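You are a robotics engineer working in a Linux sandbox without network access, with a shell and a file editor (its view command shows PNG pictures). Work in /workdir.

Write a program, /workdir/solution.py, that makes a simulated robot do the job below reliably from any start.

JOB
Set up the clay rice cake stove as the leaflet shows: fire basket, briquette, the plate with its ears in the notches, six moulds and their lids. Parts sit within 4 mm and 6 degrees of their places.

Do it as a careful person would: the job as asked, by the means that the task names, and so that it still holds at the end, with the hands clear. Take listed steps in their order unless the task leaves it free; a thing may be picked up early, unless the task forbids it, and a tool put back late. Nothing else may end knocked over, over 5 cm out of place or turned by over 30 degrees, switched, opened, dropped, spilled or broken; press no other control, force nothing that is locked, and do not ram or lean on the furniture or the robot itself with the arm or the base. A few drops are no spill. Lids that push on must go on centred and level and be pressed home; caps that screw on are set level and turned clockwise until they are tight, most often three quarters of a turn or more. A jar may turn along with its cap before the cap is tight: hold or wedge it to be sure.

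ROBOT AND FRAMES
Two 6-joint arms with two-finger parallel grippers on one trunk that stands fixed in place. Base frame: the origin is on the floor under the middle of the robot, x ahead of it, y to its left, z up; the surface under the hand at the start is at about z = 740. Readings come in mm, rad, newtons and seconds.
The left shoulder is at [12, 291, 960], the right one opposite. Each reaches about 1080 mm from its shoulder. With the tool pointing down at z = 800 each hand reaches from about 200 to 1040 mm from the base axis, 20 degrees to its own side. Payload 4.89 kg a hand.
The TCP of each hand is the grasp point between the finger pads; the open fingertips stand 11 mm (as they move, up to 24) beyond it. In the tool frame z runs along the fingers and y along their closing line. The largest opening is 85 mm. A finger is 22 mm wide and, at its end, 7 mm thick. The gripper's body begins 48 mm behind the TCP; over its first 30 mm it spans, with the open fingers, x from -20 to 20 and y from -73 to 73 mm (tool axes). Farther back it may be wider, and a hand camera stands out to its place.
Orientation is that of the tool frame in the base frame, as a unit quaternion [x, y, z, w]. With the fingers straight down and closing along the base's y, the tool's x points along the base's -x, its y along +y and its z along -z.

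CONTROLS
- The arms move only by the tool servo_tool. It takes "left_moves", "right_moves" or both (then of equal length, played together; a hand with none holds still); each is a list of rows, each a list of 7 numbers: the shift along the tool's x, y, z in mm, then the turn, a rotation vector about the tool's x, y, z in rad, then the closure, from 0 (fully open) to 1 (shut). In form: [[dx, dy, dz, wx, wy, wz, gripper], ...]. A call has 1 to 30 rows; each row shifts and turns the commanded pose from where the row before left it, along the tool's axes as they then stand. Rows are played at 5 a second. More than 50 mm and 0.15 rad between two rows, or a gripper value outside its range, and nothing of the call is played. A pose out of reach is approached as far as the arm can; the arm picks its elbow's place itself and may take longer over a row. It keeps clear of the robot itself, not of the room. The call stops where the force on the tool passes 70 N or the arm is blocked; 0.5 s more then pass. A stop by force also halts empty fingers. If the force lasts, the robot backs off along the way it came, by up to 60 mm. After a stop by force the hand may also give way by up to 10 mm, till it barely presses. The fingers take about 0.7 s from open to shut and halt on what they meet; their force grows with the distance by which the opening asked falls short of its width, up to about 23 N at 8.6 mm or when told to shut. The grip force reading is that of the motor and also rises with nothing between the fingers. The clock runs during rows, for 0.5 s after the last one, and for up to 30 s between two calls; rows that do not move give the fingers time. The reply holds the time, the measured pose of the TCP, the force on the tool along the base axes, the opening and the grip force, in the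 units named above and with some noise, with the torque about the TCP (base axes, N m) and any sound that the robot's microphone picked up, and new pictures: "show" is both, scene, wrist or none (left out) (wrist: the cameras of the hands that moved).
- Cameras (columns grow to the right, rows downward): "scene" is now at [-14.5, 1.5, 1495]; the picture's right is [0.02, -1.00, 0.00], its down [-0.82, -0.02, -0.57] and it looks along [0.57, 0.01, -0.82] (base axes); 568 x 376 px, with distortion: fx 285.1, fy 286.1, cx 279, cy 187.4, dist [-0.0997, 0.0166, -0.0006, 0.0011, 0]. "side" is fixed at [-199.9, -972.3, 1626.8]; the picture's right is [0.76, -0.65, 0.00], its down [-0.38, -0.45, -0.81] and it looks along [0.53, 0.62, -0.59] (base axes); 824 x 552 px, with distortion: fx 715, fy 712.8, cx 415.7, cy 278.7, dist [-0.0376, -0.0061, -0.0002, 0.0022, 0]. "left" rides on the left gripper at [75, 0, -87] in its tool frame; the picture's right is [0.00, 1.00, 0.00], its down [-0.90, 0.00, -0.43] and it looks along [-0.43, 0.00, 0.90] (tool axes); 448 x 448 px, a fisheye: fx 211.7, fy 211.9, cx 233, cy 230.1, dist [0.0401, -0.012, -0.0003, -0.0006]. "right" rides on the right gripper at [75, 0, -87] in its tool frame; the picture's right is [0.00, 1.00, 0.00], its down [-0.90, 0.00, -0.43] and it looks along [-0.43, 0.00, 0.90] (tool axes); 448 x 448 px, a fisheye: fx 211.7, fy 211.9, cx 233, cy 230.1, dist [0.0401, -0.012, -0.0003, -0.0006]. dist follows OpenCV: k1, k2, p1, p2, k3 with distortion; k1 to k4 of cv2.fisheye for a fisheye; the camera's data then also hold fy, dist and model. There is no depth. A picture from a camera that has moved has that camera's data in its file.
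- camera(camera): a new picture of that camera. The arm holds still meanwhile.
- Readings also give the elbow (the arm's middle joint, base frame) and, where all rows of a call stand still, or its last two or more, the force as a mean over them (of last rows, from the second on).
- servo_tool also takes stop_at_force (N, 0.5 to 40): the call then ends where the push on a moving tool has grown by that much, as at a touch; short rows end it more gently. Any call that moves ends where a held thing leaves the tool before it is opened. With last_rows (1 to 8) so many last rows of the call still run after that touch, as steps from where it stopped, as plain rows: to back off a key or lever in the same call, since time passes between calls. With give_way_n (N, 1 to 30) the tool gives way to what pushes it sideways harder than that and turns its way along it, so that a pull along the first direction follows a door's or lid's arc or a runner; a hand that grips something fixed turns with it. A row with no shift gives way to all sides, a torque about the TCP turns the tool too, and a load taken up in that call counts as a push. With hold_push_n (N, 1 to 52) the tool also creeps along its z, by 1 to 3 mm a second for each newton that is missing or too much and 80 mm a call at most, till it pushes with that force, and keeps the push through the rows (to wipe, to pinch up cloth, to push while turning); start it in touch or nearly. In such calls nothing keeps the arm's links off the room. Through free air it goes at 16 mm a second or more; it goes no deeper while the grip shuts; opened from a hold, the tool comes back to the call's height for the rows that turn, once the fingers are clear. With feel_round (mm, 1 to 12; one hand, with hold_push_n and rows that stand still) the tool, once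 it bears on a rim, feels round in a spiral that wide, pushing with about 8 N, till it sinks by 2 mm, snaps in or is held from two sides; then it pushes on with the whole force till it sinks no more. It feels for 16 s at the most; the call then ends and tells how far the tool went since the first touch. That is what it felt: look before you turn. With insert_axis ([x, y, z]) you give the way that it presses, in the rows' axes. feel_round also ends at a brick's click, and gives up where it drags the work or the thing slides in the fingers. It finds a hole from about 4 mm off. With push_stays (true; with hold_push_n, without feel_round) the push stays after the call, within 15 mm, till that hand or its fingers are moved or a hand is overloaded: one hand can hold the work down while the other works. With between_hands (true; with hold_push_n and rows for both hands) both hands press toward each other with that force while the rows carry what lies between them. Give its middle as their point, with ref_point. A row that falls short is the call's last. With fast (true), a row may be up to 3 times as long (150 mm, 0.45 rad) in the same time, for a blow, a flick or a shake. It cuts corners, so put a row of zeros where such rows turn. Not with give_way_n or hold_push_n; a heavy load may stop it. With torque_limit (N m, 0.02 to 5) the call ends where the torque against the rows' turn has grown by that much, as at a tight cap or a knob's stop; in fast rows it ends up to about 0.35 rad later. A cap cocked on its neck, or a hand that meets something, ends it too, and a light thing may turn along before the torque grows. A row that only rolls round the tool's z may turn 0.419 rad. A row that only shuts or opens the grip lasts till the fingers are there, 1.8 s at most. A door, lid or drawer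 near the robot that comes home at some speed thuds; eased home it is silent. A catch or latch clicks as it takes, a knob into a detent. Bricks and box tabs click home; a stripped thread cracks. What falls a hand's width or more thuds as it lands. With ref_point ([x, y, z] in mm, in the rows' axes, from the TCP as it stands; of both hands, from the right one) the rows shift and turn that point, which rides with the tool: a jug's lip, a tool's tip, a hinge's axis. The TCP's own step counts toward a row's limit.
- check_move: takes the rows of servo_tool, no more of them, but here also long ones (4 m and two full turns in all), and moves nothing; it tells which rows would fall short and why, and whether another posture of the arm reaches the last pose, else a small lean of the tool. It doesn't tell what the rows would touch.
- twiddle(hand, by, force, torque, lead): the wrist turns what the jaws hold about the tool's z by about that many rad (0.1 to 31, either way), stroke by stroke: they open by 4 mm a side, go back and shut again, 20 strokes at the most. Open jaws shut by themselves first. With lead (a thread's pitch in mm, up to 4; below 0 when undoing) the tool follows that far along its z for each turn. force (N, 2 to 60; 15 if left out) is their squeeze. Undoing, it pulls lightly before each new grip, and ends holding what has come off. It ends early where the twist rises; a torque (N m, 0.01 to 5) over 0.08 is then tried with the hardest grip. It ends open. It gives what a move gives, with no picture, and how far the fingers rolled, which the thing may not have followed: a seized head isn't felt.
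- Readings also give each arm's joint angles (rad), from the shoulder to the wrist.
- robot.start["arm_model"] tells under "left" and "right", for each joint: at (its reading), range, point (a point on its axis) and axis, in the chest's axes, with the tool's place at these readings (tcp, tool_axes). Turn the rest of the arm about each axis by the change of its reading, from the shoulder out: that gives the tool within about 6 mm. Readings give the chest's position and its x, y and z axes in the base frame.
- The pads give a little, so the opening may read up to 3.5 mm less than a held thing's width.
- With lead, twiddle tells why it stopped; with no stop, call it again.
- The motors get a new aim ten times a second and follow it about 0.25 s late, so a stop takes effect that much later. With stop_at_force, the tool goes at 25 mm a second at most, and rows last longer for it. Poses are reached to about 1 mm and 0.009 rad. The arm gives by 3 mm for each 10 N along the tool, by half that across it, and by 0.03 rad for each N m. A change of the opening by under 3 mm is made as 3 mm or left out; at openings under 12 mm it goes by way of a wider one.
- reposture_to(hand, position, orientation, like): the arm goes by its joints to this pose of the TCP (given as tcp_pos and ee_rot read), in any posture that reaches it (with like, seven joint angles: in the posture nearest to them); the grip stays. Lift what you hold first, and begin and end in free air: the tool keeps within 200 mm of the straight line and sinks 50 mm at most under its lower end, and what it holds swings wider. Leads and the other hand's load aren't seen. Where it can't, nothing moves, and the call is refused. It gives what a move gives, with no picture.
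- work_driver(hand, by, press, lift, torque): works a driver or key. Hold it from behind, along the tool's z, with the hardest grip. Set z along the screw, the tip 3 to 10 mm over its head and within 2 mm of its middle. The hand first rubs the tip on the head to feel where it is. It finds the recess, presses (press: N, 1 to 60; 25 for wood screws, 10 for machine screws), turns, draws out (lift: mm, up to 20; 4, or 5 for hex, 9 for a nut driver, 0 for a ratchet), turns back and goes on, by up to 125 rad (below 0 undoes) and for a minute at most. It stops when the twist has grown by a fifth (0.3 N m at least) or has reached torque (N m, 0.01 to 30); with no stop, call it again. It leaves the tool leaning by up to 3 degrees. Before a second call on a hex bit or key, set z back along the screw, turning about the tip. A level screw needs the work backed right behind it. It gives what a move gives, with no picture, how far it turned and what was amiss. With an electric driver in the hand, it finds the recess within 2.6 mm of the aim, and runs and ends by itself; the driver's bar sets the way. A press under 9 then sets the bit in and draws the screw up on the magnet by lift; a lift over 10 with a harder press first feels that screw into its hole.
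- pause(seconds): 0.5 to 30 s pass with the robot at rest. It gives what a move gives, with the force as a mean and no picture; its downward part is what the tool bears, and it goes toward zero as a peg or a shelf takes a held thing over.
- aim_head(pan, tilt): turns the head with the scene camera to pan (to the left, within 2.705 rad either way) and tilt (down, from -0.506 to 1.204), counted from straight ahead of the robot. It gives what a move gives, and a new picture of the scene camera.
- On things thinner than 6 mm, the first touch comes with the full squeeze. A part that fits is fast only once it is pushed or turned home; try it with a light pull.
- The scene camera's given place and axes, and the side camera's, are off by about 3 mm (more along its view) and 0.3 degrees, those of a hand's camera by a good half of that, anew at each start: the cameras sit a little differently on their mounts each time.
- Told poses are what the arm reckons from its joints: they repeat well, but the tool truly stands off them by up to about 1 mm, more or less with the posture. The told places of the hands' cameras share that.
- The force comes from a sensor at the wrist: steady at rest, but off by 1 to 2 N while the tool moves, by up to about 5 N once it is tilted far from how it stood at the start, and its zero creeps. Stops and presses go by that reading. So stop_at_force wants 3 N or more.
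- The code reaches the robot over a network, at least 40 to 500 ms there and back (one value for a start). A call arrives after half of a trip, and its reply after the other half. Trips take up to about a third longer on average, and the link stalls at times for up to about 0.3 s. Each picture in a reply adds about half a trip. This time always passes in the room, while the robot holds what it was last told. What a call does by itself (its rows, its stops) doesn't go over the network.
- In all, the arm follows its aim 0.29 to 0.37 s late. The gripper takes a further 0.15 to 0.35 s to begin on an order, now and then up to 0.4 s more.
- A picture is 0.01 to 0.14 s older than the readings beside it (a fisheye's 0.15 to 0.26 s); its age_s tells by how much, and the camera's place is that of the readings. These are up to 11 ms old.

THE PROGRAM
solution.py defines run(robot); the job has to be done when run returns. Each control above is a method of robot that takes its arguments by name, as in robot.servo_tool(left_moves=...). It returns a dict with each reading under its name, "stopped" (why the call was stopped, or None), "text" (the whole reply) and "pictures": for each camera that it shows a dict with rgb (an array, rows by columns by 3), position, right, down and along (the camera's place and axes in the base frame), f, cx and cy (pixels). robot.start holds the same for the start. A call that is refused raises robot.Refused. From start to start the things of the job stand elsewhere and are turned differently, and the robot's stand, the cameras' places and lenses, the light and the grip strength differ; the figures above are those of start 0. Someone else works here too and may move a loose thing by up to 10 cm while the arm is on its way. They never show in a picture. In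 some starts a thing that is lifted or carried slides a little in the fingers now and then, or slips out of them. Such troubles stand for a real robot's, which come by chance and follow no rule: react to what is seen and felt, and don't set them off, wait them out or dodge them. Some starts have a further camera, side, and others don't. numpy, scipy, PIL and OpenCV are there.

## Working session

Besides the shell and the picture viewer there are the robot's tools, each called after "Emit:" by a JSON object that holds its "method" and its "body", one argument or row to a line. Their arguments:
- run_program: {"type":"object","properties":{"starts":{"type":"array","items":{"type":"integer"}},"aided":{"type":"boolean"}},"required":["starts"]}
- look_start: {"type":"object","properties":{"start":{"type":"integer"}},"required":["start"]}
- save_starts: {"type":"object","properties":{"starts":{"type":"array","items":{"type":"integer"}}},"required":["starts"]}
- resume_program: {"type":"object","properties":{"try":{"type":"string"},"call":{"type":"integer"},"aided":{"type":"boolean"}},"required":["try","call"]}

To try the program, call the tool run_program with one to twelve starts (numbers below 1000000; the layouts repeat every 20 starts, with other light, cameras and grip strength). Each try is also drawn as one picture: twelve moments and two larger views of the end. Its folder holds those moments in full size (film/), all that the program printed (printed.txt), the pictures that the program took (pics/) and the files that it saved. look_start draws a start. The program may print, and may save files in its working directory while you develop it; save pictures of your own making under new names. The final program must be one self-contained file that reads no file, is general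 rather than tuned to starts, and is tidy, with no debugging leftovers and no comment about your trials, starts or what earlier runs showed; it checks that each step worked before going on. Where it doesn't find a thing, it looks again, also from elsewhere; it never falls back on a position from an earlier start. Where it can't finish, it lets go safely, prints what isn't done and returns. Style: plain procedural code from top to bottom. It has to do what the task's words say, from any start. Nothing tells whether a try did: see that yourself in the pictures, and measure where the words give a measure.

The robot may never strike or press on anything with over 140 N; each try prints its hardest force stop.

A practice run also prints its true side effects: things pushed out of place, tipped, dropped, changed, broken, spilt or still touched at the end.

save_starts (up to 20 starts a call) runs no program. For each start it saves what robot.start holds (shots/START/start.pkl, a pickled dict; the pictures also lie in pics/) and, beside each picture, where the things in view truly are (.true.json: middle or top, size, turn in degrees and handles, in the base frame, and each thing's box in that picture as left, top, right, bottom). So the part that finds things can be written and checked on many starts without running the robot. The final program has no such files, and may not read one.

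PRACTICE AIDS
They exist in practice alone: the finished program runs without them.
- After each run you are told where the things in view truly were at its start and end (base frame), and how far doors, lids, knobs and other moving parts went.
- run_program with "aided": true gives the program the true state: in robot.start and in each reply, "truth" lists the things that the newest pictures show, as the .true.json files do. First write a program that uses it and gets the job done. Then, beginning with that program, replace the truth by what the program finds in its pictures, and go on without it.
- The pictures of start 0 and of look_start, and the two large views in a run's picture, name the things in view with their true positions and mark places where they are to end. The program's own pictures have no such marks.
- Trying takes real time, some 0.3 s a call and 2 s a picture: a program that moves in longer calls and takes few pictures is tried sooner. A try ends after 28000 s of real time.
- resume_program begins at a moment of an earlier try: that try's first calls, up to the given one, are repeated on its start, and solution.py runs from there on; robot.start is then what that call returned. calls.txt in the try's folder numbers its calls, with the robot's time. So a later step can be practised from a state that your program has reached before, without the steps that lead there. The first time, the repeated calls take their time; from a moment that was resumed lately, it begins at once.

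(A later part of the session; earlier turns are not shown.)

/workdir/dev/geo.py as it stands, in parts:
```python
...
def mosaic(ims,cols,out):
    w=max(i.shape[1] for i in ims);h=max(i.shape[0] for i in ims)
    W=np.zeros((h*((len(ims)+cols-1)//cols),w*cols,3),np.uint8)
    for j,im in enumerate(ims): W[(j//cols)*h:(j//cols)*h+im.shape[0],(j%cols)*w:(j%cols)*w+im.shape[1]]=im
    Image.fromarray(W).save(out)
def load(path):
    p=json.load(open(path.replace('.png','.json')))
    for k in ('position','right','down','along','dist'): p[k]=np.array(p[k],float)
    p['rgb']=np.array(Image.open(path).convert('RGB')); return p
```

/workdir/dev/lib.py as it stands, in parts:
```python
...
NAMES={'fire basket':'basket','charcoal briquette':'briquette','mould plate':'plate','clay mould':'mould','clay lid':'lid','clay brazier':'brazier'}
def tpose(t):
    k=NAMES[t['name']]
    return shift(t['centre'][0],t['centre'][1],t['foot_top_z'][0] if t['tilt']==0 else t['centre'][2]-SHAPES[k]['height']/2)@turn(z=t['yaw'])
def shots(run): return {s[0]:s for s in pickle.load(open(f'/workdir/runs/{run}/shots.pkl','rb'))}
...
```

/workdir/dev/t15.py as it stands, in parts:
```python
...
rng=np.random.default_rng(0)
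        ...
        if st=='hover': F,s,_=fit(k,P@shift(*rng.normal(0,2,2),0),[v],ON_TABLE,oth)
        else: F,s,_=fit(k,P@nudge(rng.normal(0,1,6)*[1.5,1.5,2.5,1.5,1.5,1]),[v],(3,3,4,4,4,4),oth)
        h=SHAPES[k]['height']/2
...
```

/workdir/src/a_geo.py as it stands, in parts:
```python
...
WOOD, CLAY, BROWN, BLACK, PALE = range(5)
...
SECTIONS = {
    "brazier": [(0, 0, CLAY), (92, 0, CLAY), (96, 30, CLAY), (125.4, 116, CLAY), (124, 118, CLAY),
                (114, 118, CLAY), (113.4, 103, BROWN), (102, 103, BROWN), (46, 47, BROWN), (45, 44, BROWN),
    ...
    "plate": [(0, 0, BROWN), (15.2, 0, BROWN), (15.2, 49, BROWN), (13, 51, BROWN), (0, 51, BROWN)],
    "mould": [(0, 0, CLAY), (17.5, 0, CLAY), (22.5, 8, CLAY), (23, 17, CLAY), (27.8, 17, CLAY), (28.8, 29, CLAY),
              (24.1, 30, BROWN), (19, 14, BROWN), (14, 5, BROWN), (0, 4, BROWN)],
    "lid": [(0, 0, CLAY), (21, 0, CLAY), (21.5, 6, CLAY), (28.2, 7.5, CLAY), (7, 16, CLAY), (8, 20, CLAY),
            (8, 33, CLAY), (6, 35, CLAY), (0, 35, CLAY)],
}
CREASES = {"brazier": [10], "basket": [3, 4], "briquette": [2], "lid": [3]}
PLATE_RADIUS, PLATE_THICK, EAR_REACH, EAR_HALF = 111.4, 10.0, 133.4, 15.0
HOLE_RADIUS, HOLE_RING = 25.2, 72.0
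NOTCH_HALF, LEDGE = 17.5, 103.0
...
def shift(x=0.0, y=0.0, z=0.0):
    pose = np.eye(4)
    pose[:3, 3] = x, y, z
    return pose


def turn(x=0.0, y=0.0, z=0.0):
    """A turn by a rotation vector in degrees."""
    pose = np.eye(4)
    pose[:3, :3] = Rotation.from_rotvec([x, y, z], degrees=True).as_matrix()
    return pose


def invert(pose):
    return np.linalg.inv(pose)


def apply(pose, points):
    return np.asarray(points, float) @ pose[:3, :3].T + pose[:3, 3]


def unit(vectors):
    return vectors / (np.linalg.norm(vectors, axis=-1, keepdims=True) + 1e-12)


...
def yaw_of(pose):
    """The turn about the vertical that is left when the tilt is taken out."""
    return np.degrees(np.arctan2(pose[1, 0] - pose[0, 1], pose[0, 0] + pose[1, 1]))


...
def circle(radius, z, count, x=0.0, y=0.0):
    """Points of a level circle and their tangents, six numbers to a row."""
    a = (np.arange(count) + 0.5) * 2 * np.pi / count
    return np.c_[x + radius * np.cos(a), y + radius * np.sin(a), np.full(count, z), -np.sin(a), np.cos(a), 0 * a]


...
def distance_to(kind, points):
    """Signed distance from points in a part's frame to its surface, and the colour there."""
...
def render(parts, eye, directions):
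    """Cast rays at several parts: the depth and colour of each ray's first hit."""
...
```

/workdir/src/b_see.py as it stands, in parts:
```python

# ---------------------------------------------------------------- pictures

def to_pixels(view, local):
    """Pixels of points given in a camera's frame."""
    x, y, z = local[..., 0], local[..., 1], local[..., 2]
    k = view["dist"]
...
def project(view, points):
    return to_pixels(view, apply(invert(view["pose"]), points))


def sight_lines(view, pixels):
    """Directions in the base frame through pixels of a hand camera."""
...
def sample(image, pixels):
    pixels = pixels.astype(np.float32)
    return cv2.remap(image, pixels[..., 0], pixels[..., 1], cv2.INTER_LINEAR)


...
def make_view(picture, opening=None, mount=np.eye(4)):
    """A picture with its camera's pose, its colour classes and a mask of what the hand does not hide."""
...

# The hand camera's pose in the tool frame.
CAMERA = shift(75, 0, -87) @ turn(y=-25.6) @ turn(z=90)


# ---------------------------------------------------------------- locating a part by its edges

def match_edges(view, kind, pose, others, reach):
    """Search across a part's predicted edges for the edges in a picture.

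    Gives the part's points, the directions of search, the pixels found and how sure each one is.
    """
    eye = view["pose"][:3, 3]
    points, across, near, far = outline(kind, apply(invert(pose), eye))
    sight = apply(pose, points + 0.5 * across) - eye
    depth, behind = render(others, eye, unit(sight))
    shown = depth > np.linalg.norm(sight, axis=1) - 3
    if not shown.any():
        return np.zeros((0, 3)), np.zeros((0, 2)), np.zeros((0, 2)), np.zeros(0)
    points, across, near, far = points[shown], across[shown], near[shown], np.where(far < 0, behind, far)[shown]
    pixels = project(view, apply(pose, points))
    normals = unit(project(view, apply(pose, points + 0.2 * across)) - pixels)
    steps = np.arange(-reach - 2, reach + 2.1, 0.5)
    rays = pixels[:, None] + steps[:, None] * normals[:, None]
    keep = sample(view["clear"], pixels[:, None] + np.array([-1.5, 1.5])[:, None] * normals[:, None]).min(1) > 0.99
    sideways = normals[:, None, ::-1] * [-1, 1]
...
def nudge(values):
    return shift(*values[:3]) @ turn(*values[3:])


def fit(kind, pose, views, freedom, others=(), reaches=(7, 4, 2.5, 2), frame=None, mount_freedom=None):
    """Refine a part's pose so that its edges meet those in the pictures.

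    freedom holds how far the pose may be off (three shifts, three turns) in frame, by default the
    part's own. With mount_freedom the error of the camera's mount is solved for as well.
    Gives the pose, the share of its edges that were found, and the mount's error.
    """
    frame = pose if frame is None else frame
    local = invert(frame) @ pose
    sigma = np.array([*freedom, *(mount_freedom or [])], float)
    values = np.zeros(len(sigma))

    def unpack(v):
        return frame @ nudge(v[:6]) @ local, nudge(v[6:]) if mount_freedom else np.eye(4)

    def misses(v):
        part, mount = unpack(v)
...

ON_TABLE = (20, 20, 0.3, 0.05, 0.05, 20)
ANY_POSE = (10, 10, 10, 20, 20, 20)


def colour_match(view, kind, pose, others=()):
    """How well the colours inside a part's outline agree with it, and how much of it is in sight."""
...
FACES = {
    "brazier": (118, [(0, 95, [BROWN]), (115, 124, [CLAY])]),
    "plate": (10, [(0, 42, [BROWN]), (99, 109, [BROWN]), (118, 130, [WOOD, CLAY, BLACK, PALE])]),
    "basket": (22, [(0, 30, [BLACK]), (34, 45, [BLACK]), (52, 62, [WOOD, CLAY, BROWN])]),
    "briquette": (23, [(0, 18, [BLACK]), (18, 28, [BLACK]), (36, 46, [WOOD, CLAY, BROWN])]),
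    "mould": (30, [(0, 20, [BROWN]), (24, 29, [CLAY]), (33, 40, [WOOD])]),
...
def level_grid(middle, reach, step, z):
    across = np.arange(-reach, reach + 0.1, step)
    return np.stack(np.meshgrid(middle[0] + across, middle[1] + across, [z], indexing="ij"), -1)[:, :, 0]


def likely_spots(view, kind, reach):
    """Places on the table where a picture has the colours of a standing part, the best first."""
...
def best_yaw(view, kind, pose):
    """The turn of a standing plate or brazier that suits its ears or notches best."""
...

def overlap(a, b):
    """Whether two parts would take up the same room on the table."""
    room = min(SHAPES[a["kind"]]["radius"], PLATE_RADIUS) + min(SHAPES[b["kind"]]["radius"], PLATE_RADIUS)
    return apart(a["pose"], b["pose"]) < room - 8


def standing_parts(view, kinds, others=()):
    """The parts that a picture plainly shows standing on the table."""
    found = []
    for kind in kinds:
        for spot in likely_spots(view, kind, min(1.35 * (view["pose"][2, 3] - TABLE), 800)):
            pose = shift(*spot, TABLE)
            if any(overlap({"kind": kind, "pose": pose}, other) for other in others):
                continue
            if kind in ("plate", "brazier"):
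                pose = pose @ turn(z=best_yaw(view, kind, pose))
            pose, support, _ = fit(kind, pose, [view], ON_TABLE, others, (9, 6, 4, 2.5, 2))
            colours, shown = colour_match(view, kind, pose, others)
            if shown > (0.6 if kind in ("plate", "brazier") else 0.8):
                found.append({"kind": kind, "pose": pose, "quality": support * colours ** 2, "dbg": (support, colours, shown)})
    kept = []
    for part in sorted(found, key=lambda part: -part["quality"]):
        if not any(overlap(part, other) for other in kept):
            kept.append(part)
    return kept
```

View /workdir/dev/a.png

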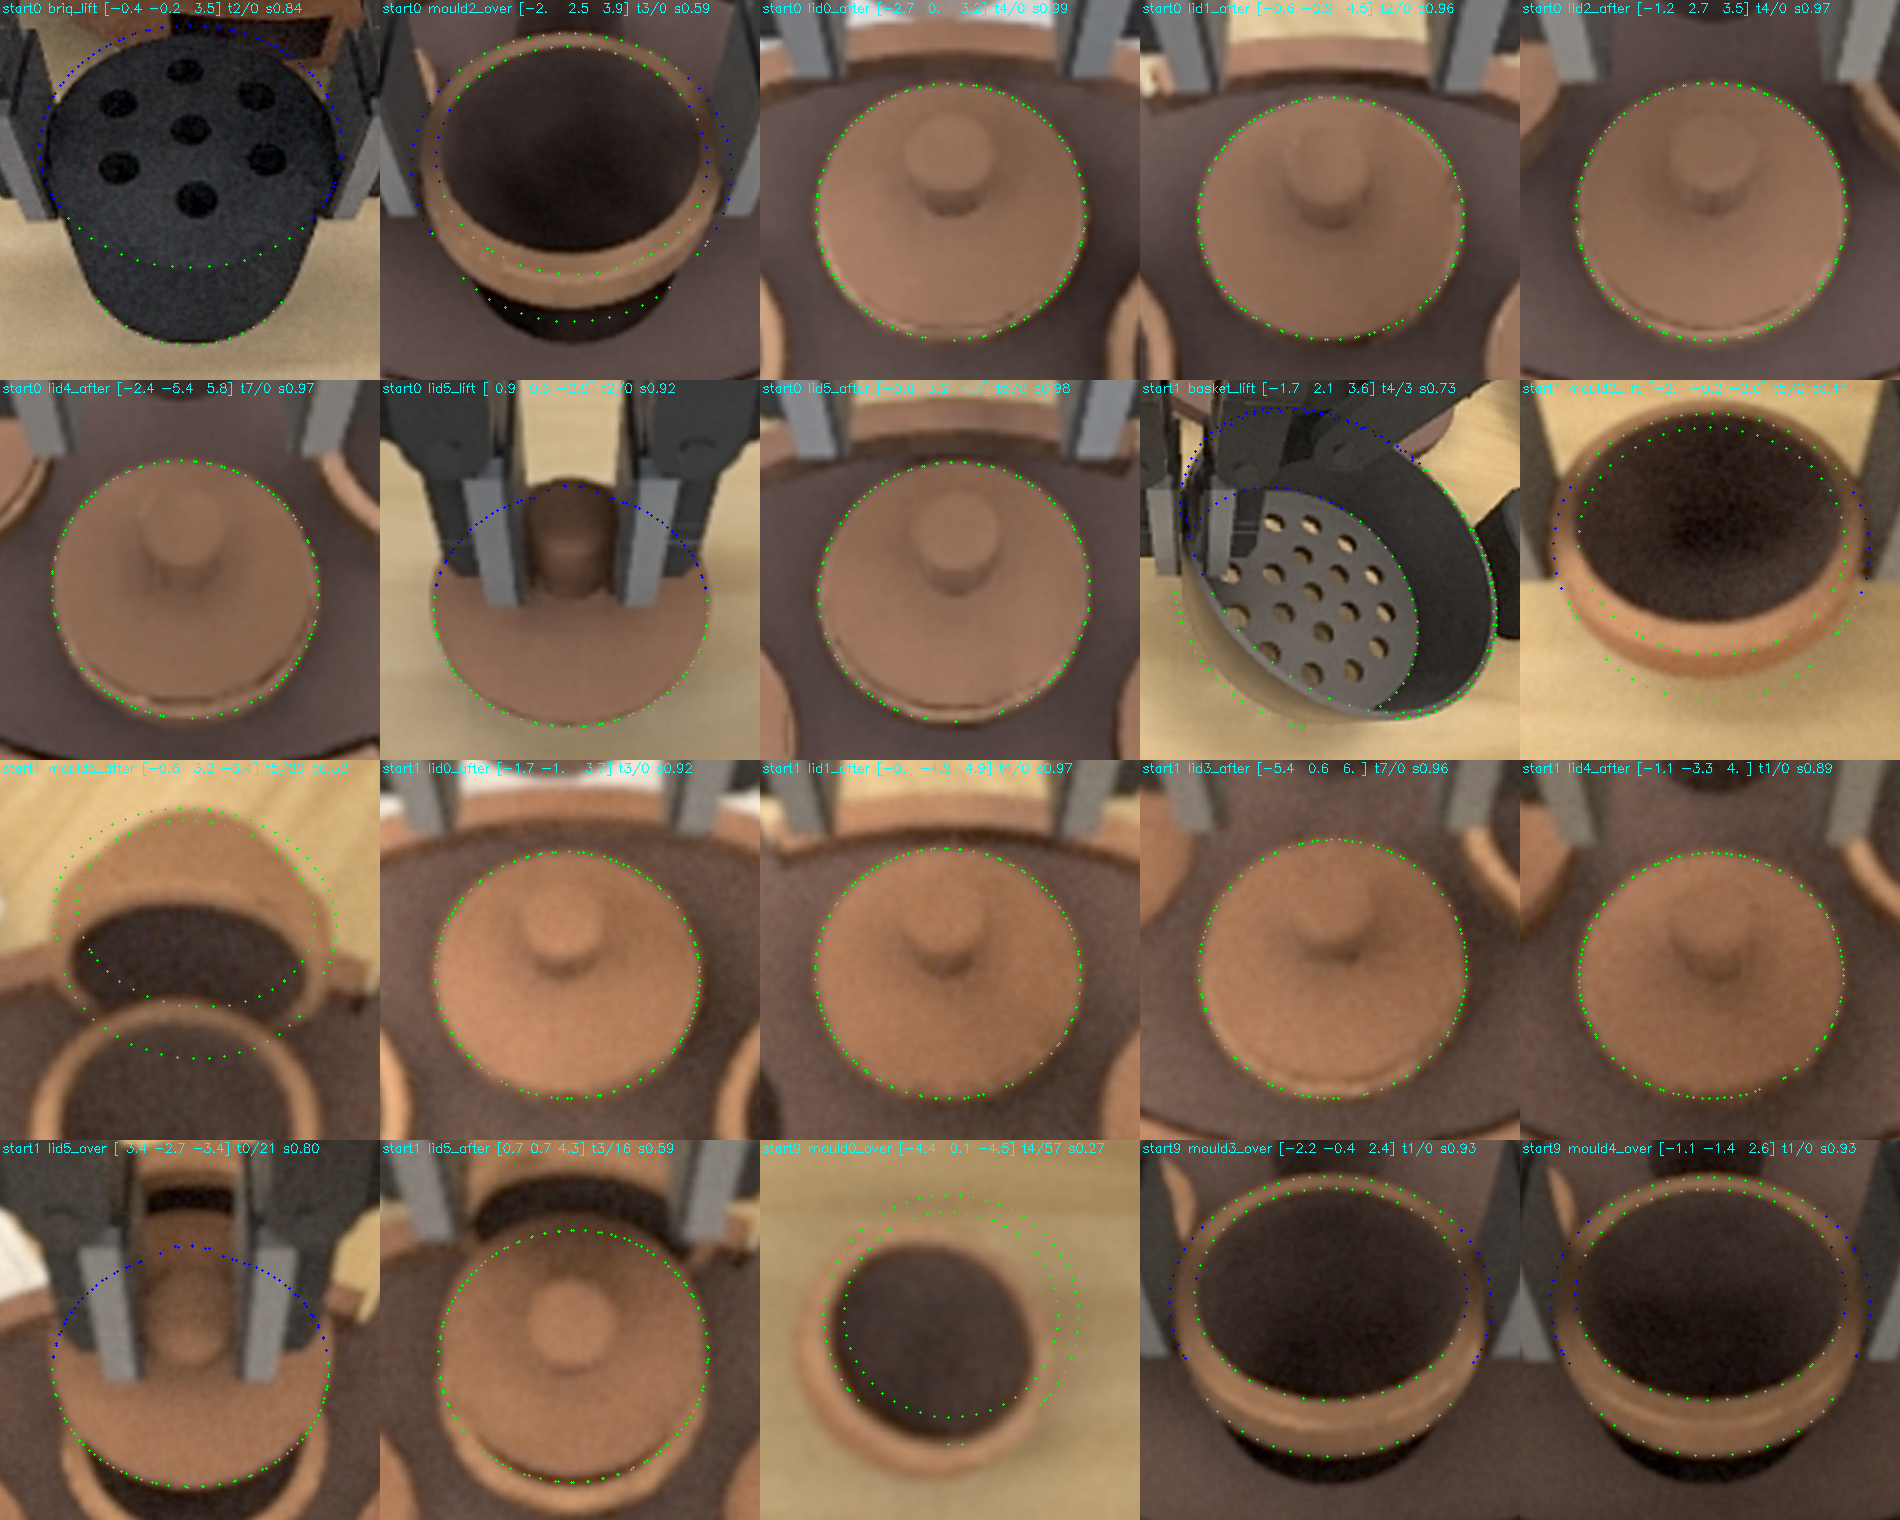

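```bash
cd /workdir && python3 - <<'EOF'
s=open('src/a_geo.py').read()
s=s.replace('(21, 0, CLAY), (21.5, 6, CLAY), (28.2, 7.5, CLAY), (7, 16, CLAY), (8, 20, CLAY),\n            (8, 33, CLAY), (6, 35, CLAY)','(20, 0, CLAY), (21.5, 6, CLAY), (28.1, 8.3, CLAY), (7, 16, CLAY), (8.2, 20, CLAY),\n            (8.2, 33, CLAY), (6.5, 35, CLAY)')
s=s.replace('(27.8, 17, CLAY), (28.8, 29, CLAY),','(28.3, 17, CLAY), (28.7, 29.3, CLAY),').replace(', "lid": [3]}','}')
s=s.replace('111.4, 10.0, 133.4','111.5, 10.0, 133.4').replace('25.2, 72.0','25.3, 72.2').replace('(125.4, 116, CLAY), (124, 118','(125.6, 116, CLAY), (124.2, 118')
open('src/a_geo.py','w').write(s)
s=open('src/b_see.py').read()
s=s.replace('''    shown = depth > np.linalg.norm(sight, axis=1) - 3
''','''    shown = (depth > np.linalg.norm(sight, axis=1) - 3) & ~((near == CLAY) & (far < 0) & (behind == CLAY))
''')
s=s.replace('reaches=(7, 4, 2.5, 2)','reaches=(10, 6, 4, 2.5, 2)').replace(', others, (9, 6, 4, 2.5, 2))',', others)')
open('src/b_see.py','w').write(s)
s=open('dev/t15.py').read()
s=s.replace("        else: F,s,_","        elif st=='after' and k=='lid': F,s,_=fit(k,P@shift(*rng.normal(0,1,2),0),[v],ON_TABLE,oth,(6,4,2.5,2))\n        else: F,s,_")
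open('dev/t15.py','w').write(s)
EOF
cd dev; python3 t15.py | grep -v "basket\|briq\|plate"; cat > t16.py <<'EOF'
from lib import *
np.set_printoptions(precision=2,suppress=True,linewidth=200)
M=pickle.load(open('mounts.pkl','rb'))
for run in ['006_start1','006_start9','006_start10']:
    S=shots(run)
    for hand,k,names in (('left','brazier',['brazier0','brazier1','brazier2']),('left','brazier',['brazier0','brazier1','brazier2','survey_left']),('right','plate',['plate_right90','plate_right']),('right','plate',['plate_right90','plate_right','mould0_after','mould3_after'])):
        V=[make_view(S[n][1],S[n][5]) for n in names]; T=S[names[0]][2]
        TP=[{'kind':NAMES[t['name']],'pose':tpose(t)} for t in T if t['name'] in NAMES]
        t=[t for t in TP if t['kind']==k][0]
        F,s,m=fit(k,t['pose']@nudge([3,2,0,0,0,1]),V,(20,20,.05,.05,.05,10),[u for u in TP if u['kind']=='brazier' and u is not t],(10,6,4,2.5,2,2),mount_freedom=(1.5,1.5,2.5,.2,.2,.2))
        print(run,hand,(F-t['pose'])[:3,3],round(yaw_of(F)-yaw_of(t['pose']),2),round(s,2),np.r_[m[:3,3],Rotation.from_matrix(m[:3,:3]).as_rotvec(degrees=True)]-M[run,hand])
EOF
python3 t16.py
```

```text
('mould', 'hover') 23 mean [ 0.07 -0.19  0.02  0.    0.  ] sd [0.46 0.55 0.07 0.   0.  ] max [0.91 1.42 0.14 0.   0.  ] min s,c,sh [0.69 0.82 1.  ]
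('mould', 'lift') 24 mean [-0.19 -0.24  0.44  0.39  0.  ] sd [0.5  0.58 0.42 0.21 0.  ] max [1.28 1.89 1.16 0.92 0.  ] min s,c,sh [0.78 0.89 0.9 ]
('mould', 'over') 24 mean [-0.36 -0.19  0.84 -1.75  0.  ] sd [ 1.57  0.38  0.46 10.2   0.  ] max [ 7.18  1.1   1.87 50.62  0.  ] min s,c,sh [0.27 0.67 0.9 ]
('mould', 'after') 23 mean [ 0.01 -0.36  0.1  -2.95  0.  ] sd [ 0.75  0.9   1.58 17.92  0.  ] max [ 1.65  3.44  6.72 86.99  0.  ] min s,c,sh [0.32 0.56 0.99]
('lid', 'hover') 24 mean [ 0.21 -0.16 -0.01  0.    0.  ] sd [0.47 0.42 0.03 0.   0.  ] max [1.8  1.43 0.07 0.   0.  ] min s,c,sh [0.59 0.98 1.  ]
('lid', 'lift') 24 mean [-0.4  -0.18 -1.14  1.7   0.  ] sd [0.59 0.38 0.75 0.88 0.  ] max [1.47 0.74 2.31 4.24 0.  ] min s,c,sh [0.61 0.97 0.59]
('lid', 'over') 22 mean [-0.17 -0.03 -1.08  0.77  0.  ] sd [1.19 0.99 1.36 4.67 0.  ] max [ 2.62  3.29  4.3  20.35  0.  ] min s,c,sh [0.66 0.97 0.57]
('lid', 'after') 22 mean [ 0.4  -0.51  0.01 -0.73  0.  ] sd [0.74 0.72 0.01 3.33 0.  ] max [ 2.21  2.62  0.02 16.    0.  ] min s,c,sh [0.44 0.98 0.92]
14
006_start1 left [-0.77 -0.99 -0.  ] -0.01 0.87 [-0.61 -0.45 -0.11  0.02 -0.17  0.06]
006_start1 left [-0.77 -0.99 -0.  ] 0.04 0.86 [-0.99 -0.46 -0.11  0.02 -0.06  0.01]
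006_start1 right [ 1.16 -0.97  0.  ] -0.41 0.79 [-0.09  0.29  0.23  0.01 -0.15 -0.02]
006_start1 right [ 1.26 -0.92  0.  ] -0.46 0.75 [-0.44  0.23  0.04 -0.04 -0.12  0.06]
006_start9 left [-0.15  0.02 -0.  ] -0.0 0.85 [-0.15  0.31  0.08  0.09  0.04 -0.06]
006_start9 left [-0.19  0.04 -0.  ] 0.07 0.83 [ 0.19  0.32  0.05  0.09  0.   -0.18]
006_start9 right [-0.39  0.18  0.  ] 0.2 0.82 [ 0.5   0.32 -0.14  0.13  0.02 -0.01]Traceback (most recent call last):
  File "/workdir/dev/t16.py", line 7, in <module>
    V=[make_view(S[n][1],S[n][5]) for n in names]; T=S[names[0]][2]
                 ~^^^
KeyError: 'mould0_after'
```

```bash
cd /workdir && python3 - <<'EOF'
import pickle,numpy as np
np.set_printoptions(precision=3,suppress=True,linewidth=200)
s=pickle.load(open('shots/0/start.pkl','rb'))
print([k for k in s]); 
import json; print(json.dumps(s['arm_model']['right'],default=lambda a:np.round(a,3).tolist()))
print(type(s['left_tcp_pos']),s['left_tcp_pos'],s['left_ee_rot'])
for i in range(20):
    s=pickle.load(open(f'shots/{i}/start.pkl','rb')); print(i,s['left_tcp_pos'],s['right_tcp_pos'],s['left_ee_rot'],s['chest position'] if 'chest position' in s else '',list(s['pictures']))
EOF
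ls runs runs/006_start9 runs/006_start9/film; cat solution.py; tail -30 $(ls -d runs/* | tail -1)/printed.txt | cut -c1-400
```

```text
['stopped', 'text', 'clock', 'left_tcp_pos', 'left_ee_rot', 'left_contact_force', 'left_wrist_torque', 'left_opening', 'left_gripper_force', 'left_joint angles', 'left_elbow', 'right_tcp_pos', 'right_ee_rot', 'right_contact_force', 'right_wrist_torque', 'right_opening', 'right_gripper_force', 'right_joint angles', 'right_elbow', 'chest position', 'chest axes', 'head pan, tilt', 'pictures', 'arm_model']
{"at": [-0.23928, -0.20124, 0.0, 1.81165, 1.61146, 1.57341, -0.23806], "range": [[-2.96706, 2.96706], [-1.65806, 1.95477], [0.0, 0.0], [0.03491, 2.86234], [-1.15192, 4.76475], [-2.96706, 2.96706], [-3.05433, 3.05433]], "point": [[60.0, -420.0, 0.0], [92.7, -285.9, 0.0], [92.7, -285.9, 0.0], [-20.8, -393.1, 416.4], [359.7, -485.9, 400.8], [389.8, -362.5, 400.8], [487.0, -386.5, 300.9]], "axis": [[0.0, 0.0, 1.0], [0.237, 0.9715, 0.0], [0.0, 0.0, 0.0], [0.237, 0.9715, 0.0], [-0.237, -0.9715, 0.0], [-0.9715, 0.237, -0.001], [0.0003, -0.0028, -1.0]], "slides": [false, false, false, false, false, false, false], "tcp": [487.0, -386.9, 158.9], "tool_axes": [[-1.0, 0.0012, -0.0003], [0.0012, 1.0, -0.0028], [0.0003, -0.0028, -1.0]]}
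<class 'list'> [551.6, 95.9, 1127.3] [0.0, 1.0, 0.001, -0.001]
0 [551.6, 95.9, 1127.3] [487.0, -386.9, 1118.9] [0.0, 1.0, 0.001, -0.001] [-0.0, -0.0, 959.9] ['scene', 'right', 'left', 'side']
1 [538.8, 153.4, 1034.8] [693.4, -415.6, 1049.9] [0.0, 1.0, -0.001, -0.001] [0.0, 0.1, 960.0] ['scene', 'right', 'left', 'side']
2 [473.5, 26.0, 1113.0] [529.2, -463.5, 1108.3] [0.0, 1.0, 0.0, 0.0] [-0.1, 0.0, 959.9] ['scene', 'right', 'left', 'side']
3 [557.3, 57.5, 1074.0] [628.3, -486.2, 1048.0] [0.001, 1.0, 0.0, 0.001] [0.1, 0.1, 960.1] ['scene', 'right', 'left', 'side']
4 [551.0, 101.8, 1092.3] [632.0, -484.2, 1079.5] [0.0, 1.0, 0.0, 0.0] [-0.1, 0.1, 960.2] ['scene', 'right', 'left', 'side']
5 [573.8, 181.9, 1067.2] [508.8, -235.3, 1114.7] [0.002, 1.0, -0.001, 0.0] [0.0, -0.2, 960.2] ['scene', 'right', 'left', 'side']
6 [542.7, 139.2, 1133.5] [497.5, -350.8, 1033.7] [0.0, 1.0, 0.0, 0.0] [-0.2, -0.0, 960.1] ['scene', 'right', 'left', 'side']
7 [556.8, -55.0, 1053.0] [386.2, -526.3, 1137.2] [0.001, 1.0, 0.001, -0.001] [0.1, 0.1, 959.7] ['scene', 'right', 'left', 'side']
8 [573.7, 163.2, 1063.8] [664.9, -362.6, 1051.6] [0.0, 1.0, 0.0, 0.0] [-0.1, -0.1, 960.0] ['scene', 'right', 'left', 'side']
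9 [542.7, 138.5, 1086.9] [573.4, -256.9, 1110.1] [-0.001, 1.0, 0.0, -0.001] [-0.0, 0.2, 960.1] ['scene', 'right', 'left', 'side']
10 [472.8, -35.4, 1107.1] [402.1, -540.6, 1043.2] [0.0, 1.0, 0.0, 0.0] [0.0, 0.0, 960.1] ['scene', 'right', 'left', 'side']
11 [552.4, 94.9, 1078.2] [613.0, -332.5, 1084.4] [0.001, 1.0, 0.0, 0.0] [0.1, 0.2, 960.1] ['scene', 'right', 'left', 'side']
12 [556.7, 63.3, 1049.6] [579.2, -344.8, 1058.2] [0.0, 1.0, 0.0, 0.0] [0.0, -0.1, 959.9] ['scene', 'right', 'left', 'side']
13 [614.5, 207.8, 1104.5] [638.9, -269.1, 1046.2] [0.0, 1.0, 0.0, 0.0] [0.0, 0.0, 959.9] ['scene', 'right', 'left', 'side']
14 [552.8, 90.2, 1093.4] [505.4, -349.4, 1066.0] [0.001, 1.0, 0.0, -0.001] [0.1, 0.0, 960.3] ['scene', 'right', 'left', 'side']
15 [557.1, 61.1, 1090.2] [443.0, -424.8, 1129.8] [0.0, 1.0, -0.001, 0.001] [0.1, -0.1, 960.0] ['scene', 'right', 'left', 'side']
16 [550.9, 100.4, 1095.9] [660.5, -395.2, 1051.9] [0.0, 1.0, -0.001, -0.001] [-0.0, -0.1, 959.9] ['scene', 'right', 'left', 'side']
17 [543.5, 137.4, 1052.9] [633.3, -329.7, 1106.7] [-0.001, 1.0, -0.001, -0.001] [-0.0, -0.1, 960.0] ['scene', 'right', 'left', 'side']
18 [626.9, 198.0, 1100.9] [650.9, -295.6, 1097.4] [0.0, 1.0, 0.0, 0.0] [0.0, 0.0, 959.9] ['scene', 'right', 'left', 'side']
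19 [552.8, 93.4, 1097.6] [497.5, -258.6, 1137.6] [0.0, 1.0, 0.0, 0.0] [0.1, 0.0, 959.9] ['scene', 'right', 'left', 'side']
runs:
002_start0
003_start0
004_start0
005_start0
006_start1
006_start10
006_start13
006_start9
007_start0

runs/006_start9:
calls.txt
film
film.png
pics
printed.txt
shots.pkl
solution.py

runs/006_start9/film:
00_0s.png
01_21s.png
02_48s.png
03_67s.png
04_87s.png
05_106s.png
06_136s.png
07_173s.png
08_210s.png
09_248s.png
10_317s.png
11_362s.png
import numpy as np, pickle
from scipy.spatial.transform import Rotation as Rot
DOWN = np.array([[-1.,0,0],[0,1,0],[0,0,-1]])
def rz(a): return Rot.from_euler('z',a,degrees=True).as_matrix()
def rx(a): return Rot.from_euler('x',a,degrees=True).as_matrix()
def ry(a): return Rot.from_euler('y',a,degrees=True).as_matrix()
def run(robot):
    r=robot.start
    out=[]
    def chk(h,way):
        p0=np.array(r[h+'_tcp_pos']); R0=Rot.from_quat(r[h+'_ee_rot']).as_matrix(); rows=[]
        for p,R in way:
            p=np.array(p,float)
            rows.append([*map(float,R0.T@(p-p0)),*map(float,Rot.from_matrix(R0.T@R).as_rotvec()),0]); p0,R0=p,R
        t=robot.check_move(**{h+'_moves':rows})['text']
        return t
    for h,pts in (('right',[(232,-284),(268,-404),(277,-284),(300,-350),(330,-420),(250,-200),(958,-381),(900,-200),(300,150),(830,200)]),('left',[(232,-284),(268,-404),(271,310),(271,218),(236,53)])):
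        for x,y in pts:
            for yaw,lean in ((0,0),(90,0),(-90,0),(170,0),(0,20),(0,-20),(0,35),(60,20),(-60,20)):
                R=rz(yaw)@ry(lean)@DOWN
                t=chk(h,[([x*0.5+250,y,920],R),([x,y,860],R),([x,y,780],R)])
                print(h,x,y,yaw,lean,t[:260].replace('hand would fall short','').replace('(1 is at the shoulder)',''))
    print(robot.pause(seconds=0.5)['clock'])
left 268 -404 60 20 left : row 1 (row 1: the arm would meet the other arm; short by 68.0 mm and 0.122 rad; another posture of the arm reaches the last pose)
left 268 -404 -60 20 left : row 1, 2, 3 (row 1: the arm would meet the other arm; short by 190.0 mm and 0.367 rad; no clear posture reaches the last pose from here; it does with the tool turned by [-0.489, 0.122, 0.122] rad about the base axes)
left 271 310 0 0 left : row 3 (row 3: the arm would meet the robot's body; short by 56.0 mm and 0.0 rad; another posture of the arm reaches the last pose)
left 271 310 90 0 left : row 3 (row 3: the arm would meet the robot's body; short by 56.0 mm and 0.0 rad; another posture of the arm reaches the last pose)
left 271 310 -90 0 left : row 3 (row 3: the arm would meet the robot's body; short by 56.0 mm and 0.0 rad; another posture of the arm reaches the last pose)
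left 271 310 170 0 left : row 3 (row 3: the arm would meet the robot's body; short by 56.0 mm and 0.0 rad; another posture of the arm reaches the last pose)
left 271 310 0 20 every row is in reach
left 271 310 0 -20 left : row 2, 3 (row 2: the arm would meet the robot's body; short by 75.0 mm and 0.0 rad; no clear posture reaches the last pose from here; it does with the tool turned by [-0.175, 0.192, -0.07] rad about the base axes)
left 271 310 0 35 every row is in reach
left 271 310 60 20 left : row 3 (row 3: the arm would meet the robot's body; short by 18.0 mm and 0.0 rad; no clear posture reaches the last pose from here; it does with the tool turned by [-0.122, -0.209, 0.087] rad about the base axes)
left 271 310 -60 20 every row is in reach
left 271 218 0 0 every row is in reach
left 271 218 90 0 every row is in reach
left 271 218 -90 0 every row is in reach
left 271 218 170 0 left : row 1, 2, 3 (row 1: joint 6 at its end ; short by 9.0 mm and 0.105 rad; another posture of the arm reaches the last pose)
left 271 218 0 20 every row is in reach
left 271 218 0 -20 left : row 2, 3 (row 2: the arm would meet the robot's body; short by 13.0 mm and 0.0 rad; another posture of the arm reaches the last pose)
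left 271 218 0 35 every row is in reach
left 271 218 60 20 every row is in reach
left 271 218 -60 20 every row is in reach
left 236 53 0 0 every row is in reach
left 236 53 90 0 every row is in reach
left 236 53 -90 0 every row is in reach
left 236 53 170 0 left : row 1, 2, 3 (row 1: joint 6 at its end ; short by 42.0 mm and 0.454 rad; another posture of the arm reaches the last pose)
left 236 53 0 20 every row is in reach
left 236 53 0 -20 every row is in reach
left 236 53 0 35 every row is in reach
left 236 53 60 20 every row is in reach
left 236 53 -60 20 every row is in reach
39.9
```

```bash
cd /workdir && python3 - <<'EOF'
s=open('src/b_see.py').read()
a=s.index('def standing_parts')
s=s[:a]+'''def standing_parts(view, kinds, others=()):
    """The parts that a picture plainly shows standing on the table, the surest first."""
    found = []
    for kind in kinds:
        large = kind in ("plate", "brazier")
        for spot in likely_spots(view, kind, min(1.35 * (view["pose"][2, 3] - TABLE), 1000)):
            pose = shift(*spot, TABLE)
            if any(overlap(new_part(kind, pose), other) for other in others):
                continue
            if large:
                pose = pose @ turn(z=best_yaw(view, kind, pose))
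            pose, support, _ = fit(kind, pose, [view], LEVEL, others)
            colours, shown = colour_match(view, kind, pose, others)
            if support > 0.52 and colours > 0.78 and shown > (0.6 if large else 0.8):
                part = new_part(kind, shift(*pose[:2, 3], TABLE) @ turn(z=yaw_of(pose) * large))
                part["range"] = np.linalg.norm(pose[:3, 3] - view["pose"][:3, 3])
                found.append((support * colours ** 2, part))
    kept = []
    for _, part in sorted(found, key=lambda entry: -entry[0]):
        if not any(overlap(part, other) for other in kept):
            kept.append(part)
    return kept


def bare(view, part, others):
    """Whether a picture shows the bare table where a part should stand."""
    eye = view["pose"][:3, 3]
    points = apply(part["pose"], circle(0.3 * SHAPES[part["kind"]]["radius"], FACES[part["kind"]][0], 12)[:, :3])
    pixels = project(view, points)[None]
    seen = (sample(view["clear"], pixels)[0] > 0.99) & np.isinf(render(others, eye, unit(points - eye))[0])
    return seen.sum() > 8 and sample(view["colours"][WOOD], pixels)[0][seen].mean() > 0.8


def odd_spots(views, kind, known, ground, middle, reach):
    """Places in space where the pictures show a part's colours that no known part accounts for."""
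    grid = level_grid(middle, reach, 5.0, 0)
    heights = TABLE + np.arange(10, 200, 10)
    scores = np.zeros((len(views), len(heights)) + grid.shape[:2], np.float32)
    for score, view in zip(scores, views):
        rows, columns = np.indices(view["clear"].shape)[:, ::2, ::2]
        expected = render(known, view["pose"][:3, 3], sight_lines(view, np.c_[columns.ravel(), rows.ravel()]))[1]
        odd = sum(view["colours"][c][::2, ::2] * ~ndimage.binary_dilation(expected.reshape(rows.shape) == c, iterations=2)
                  for c in {int(c) for c in SHAPES[kind]["section"][:, 2]}) * view["clear"][::2, ::2]
        for level, z in zip(score, heights):
            level[:] = ndimage.gaussian_filter(sample(odd, project(view, grid + [0, 0, z]) / 2),
                                               SHAPES[kind]["radius"] / 12)
    ranked = np.sort(scores, 0)
    score = ranked[-2] + 0.5 * ranked[-3:].mean(0)
    points = grid + np.c_[0 * heights, 0 * heights, heights][:, None, None]
    score[~ground_at(ground, "top", points) | (ground_at(ground, "room", points) < 5)] = 0
    candidates = score > 0.15
    points, score = points[candidates], score[candidates]
    support = np.min([points[:, 2] - TABLE] + [distance_to(part["kind"], apply(invert(part["pose"]), points))[0]
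                                               for part in known], 0)
    score = score * (support > 3) * (support < SHAPES[kind]["size"])
    spots = []
    while len(spots) < 3 and score.max(initial=0) > 0:
        spots.append(points[score.argmax()])
        score = score * (np.linalg.norm(points - spots[-1], axis=1) > 1.5 * SHAPES[kind]["size"])
    return spots


def rate_pose(kind, pose, views, others, reaches):
    """Fit a part that may lie any way up; gives its pose and how well it agrees with the pictures."""
    pose, support, _ = fit(kind, pose, views, ANY_POSE, others, reaches)
    colours, shown = np.transpose([colour_match(view, kind, pose, others) for view in views])
    points = apply(pose, SHAPES[kind]["curves"][:, :3])
    gap = min([points[:, 2].min() - TABLE] + [distance_to(part["kind"], apply(invert(part["pose"]), points))[0].min()
                                              for part in others])
    return pose, support * (colours @ shown / max(shown.sum(), 1)) ** 2 * np.exp(-0.5 * (gap / 7) ** 2)


def lying_part(kind, spot, views, others):
    """The pose, any way up, that best explains a part near a spot, and how well it does."""
    lower = shift(z=-SHAPES[kind]["height"] / 2)
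    if kind == "plate":
        turns = [turn(z=yaw) for yaw in range(0, 180, 10)]
    else:
        turns = [turn(z=heading) @ turn(y=tilt) for tilt in range(0, 181 if kind in ("mould", "lid") else 91, 30)
                 for heading in np.linspace(0, 360, int(10 * np.sin(np.radians(tilt))) + 1, endpoint=False)]
    rough = [rate_pose(kind, shift(*spot) @ t @ lower, views, others, (14, 9, 5)) for t in turns]
    rough.sort(key=lambda entry: -entry[1])
    return max((rate_pose(kind, pose, views, others, (8, 5, 3, 2, 2)) for pose, _ in rough[:6]),
               key=lambda entry: entry[1])


# ---------------------------------------------------------------- the table top

def map_ground(views, parts):
    """Where the table top is, and how far each place is from the leaflet and other pale things on it."""
    grid = level_grid(MAP_MIDDLE, MAP_REACH, MAP_STEP, TABLE)
    wood, pale, seen = np.zeros((3,) + grid.shape[:2])
    for view in views:
        pixels = project(view, grid)
        shown = sample(view["clear"], pixels) > 0.99
        shown &= np.linalg.norm(grid[..., :2] - view["pose"][:2, 3], axis=-1) < 2.5 * (view["pose"][2, 3] - TABLE)
        wood = np.maximum(wood, sample(view["colours"][WOOD], pixels) * shown)
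        pale += sample(view["colours"][PALE], pixels) * shown
        seen += shown
    labels, count = ndimage.label(ndimage.binary_opening(wood > 0.7, iterations=3))
    top = filled_hull(labels == 1 + np.bincount(labels.ravel(), minlength=2)[1:].argmax())
    foreign = (pale > 0.5 * seen) & (wood < 0.5) & ndimage.binary_erosion(top, iterations=4)
    for part in parts:
        foreign &= np.linalg.norm(grid[..., :2] - part["pose"][:2, 3], axis=-1) > SHAPES[part["kind"]]["radius"]
    labels, count = ndimage.label(ndimage.binary_opening(foreign))
    walls = np.zeros_like(top)
    walls[0, 0] = True
    for label in range(1, count + 1):
        if (labels == label).sum() > 15:
            walls |= filled_hull(labels == label)
    return {"top": top, "inland": MAP_STEP * ndimage.distance_transform_edt(top),
            "room": MAP_STEP * (ndimage.distance_transform_edt(~walls) - ndimage.distance_transform_edt(walls))}


def filled_hull(mask):
    filled = np.zeros(mask.shape, np.uint8)
    if mask.any():
        cv2.fillConvexPoly(filled, cv2.convexHull(np.argwhere(mask)[:, ::-1].astype(np.int32)), 1)
    return filled > 0


def ground_at(ground, layer, points):
    cells = np.clip(np.round((points[..., :2] - MAP_MIDDLE + MAP_REACH) / MAP_STEP), 0, len(ground[layer]) - 1)
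    return ground[layer][cells[..., 0].astype(int), cells[..., 1].astype(int)]
'''
s=s.replace('ON_TABLE = (20, 20, 0.3, 0.05, 0.05, 20)\nANY_POSE = (10, 10, 10, 20, 20, 20)\n\n\n','')
s=s.replace('''    frame = pose if frame is None else frame
''','''    frame = pose @ shift(z=SHAPES[kind]["height"] / 2) if frame is None else frame
''')
s=s.replace('''

# The hand camera's pose in the tool frame.
CAMERA = shift(75, 0, -87) @ turn(y=-25.6) @ turn(z=90)
''','')
s=s.replace('''# ---------------------------------------------------------------- pictures
''','''# ---------------------------------------------------------------- pictures

CAMERA = shift(75, 0, -87) @ turn(y=-25.6) @ turn(z=90)  # a hand's camera in the tool frame

''')
s=s.replace('''# ---------------------------------------------------------------- locating a part by its edges
''','''# ---------------------------------------------------------------- locating a part by its edges

# How far a pose may be off: three shifts and three turns.
LEVEL = (20, 20, 0.05, 0.02, 0.02, 20)
NEARLY = (3, 3, 3, 4, 4, 4)
IN_HAND = (2, 0.7, 4, 1.5, 5, 1)
ANY_POSE = (10, 10, 10, 20, 20, 20)
MOUNT = (1.5, 1.5, 2.5, 0.2, 0.2, 0.2)

''')
s=s.replace('''# ---------------------------------------------------------------- the table top
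''','''# ---------------------------------------------------------------- the table top

MAP_MIDDLE, MAP_REACH, MAP_STEP = np.array([600.0, 0.0]), 1100.0, 5.0

''')
s=s.replace('''def overlap(a, b):''','''def new_part(kind, pose):
    """seat: where it belongs, once it sits there; views: the pictures that showed it lying askew."""
    return {"kind": kind, "pose": pose, "seat": None, "views": [], "range": np.inf, "failures": 0}


def overlap(a, b):''')
open('src/b_see.py','w').write(s)
EOF
cd dev; sed -i 's/ON_TABLE/LEVEL/g' t15.py; cat > t17.py <<'EOF'
from lib import *
np.set_printoptions(precision=2,suppress=True,linewidth=200)
M=pickle.load(open('mounts.pkl','rb')); ims=[]
for i in range(20):
    s=pickle.load(open(f'../shots/{i}/start.pkl','rb'))
    T=[t for f in glob.glob(f'/workdir/shots/{i}/pics/*.true.json') for t in json.load(open(f))]
    B=[t for t in T if t['name']=='clay brazier']; B=tpose(B[0]) if B else shift(457,40,740)@turn(z=-90)
    out=[]
    for c in ('scene','left','right'):
        v=make_view(s['pictures'][c],None if c=='scene' else 85)
        F=standing_parts(v,['brazier'])
        out.append([((f['pose']-B)[:2,3].round(0).tolist(),round((yaw_of(f['pose'])-yaw_of(B)+90)%180-90)) for f in F])
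    print(i,out)
for run in ['006_start1','006_start9','006_start10']:
    S=shots(run); s=pickle.load(open(f'../shots/{run[9:]}/start.pkl','rb'))
    V=[make_view(S[n][1],S[n][5]) for n in ('survey_right','survey_left','brazier0','brazier1','brazier2','plate_right90')]+[make_view(s['pictures'][c],85) for c in ('left','right')]
    P=[new_part(NAMES[t['name']],tpose(t)) for t in S['survey_right'][2]+S['survey_left'][2] if t['name'] in NAMES]
    g=map_ground(V,P); im=np.dstack([g['top']*120,(g['room']<=0)*255,np.clip(255-g['room']*3,0,255)]).astype(np.uint8).copy()
    for p in P: cv2.circle(im,tuple(int(a) for a in ((p['pose'][:2,3]-MAP_MIDDLE+MAP_REACH)/5)[::-1]),int(SHAPES[p['kind']]['radius']/5),(255,255,255),1)
    ims.append(cv2.resize(im[::-1,::-1][60:360],None,fx=1.4,fy=1.4))
mosaic(ims,3,'a.png')
EOF
python3 t17.py
```

```text
Traceback (most recent call last):
  File "/workdir/dev/t17.py", line 7, in <module>
    B=[t for t in T if t['name']=='clay brazier']; B=tpose(B[0]) if B else shift(457,40,740)@turn(z=-90)
                       ~^^^^^^^^
TypeError: string indices must be integers, not 'str'
```

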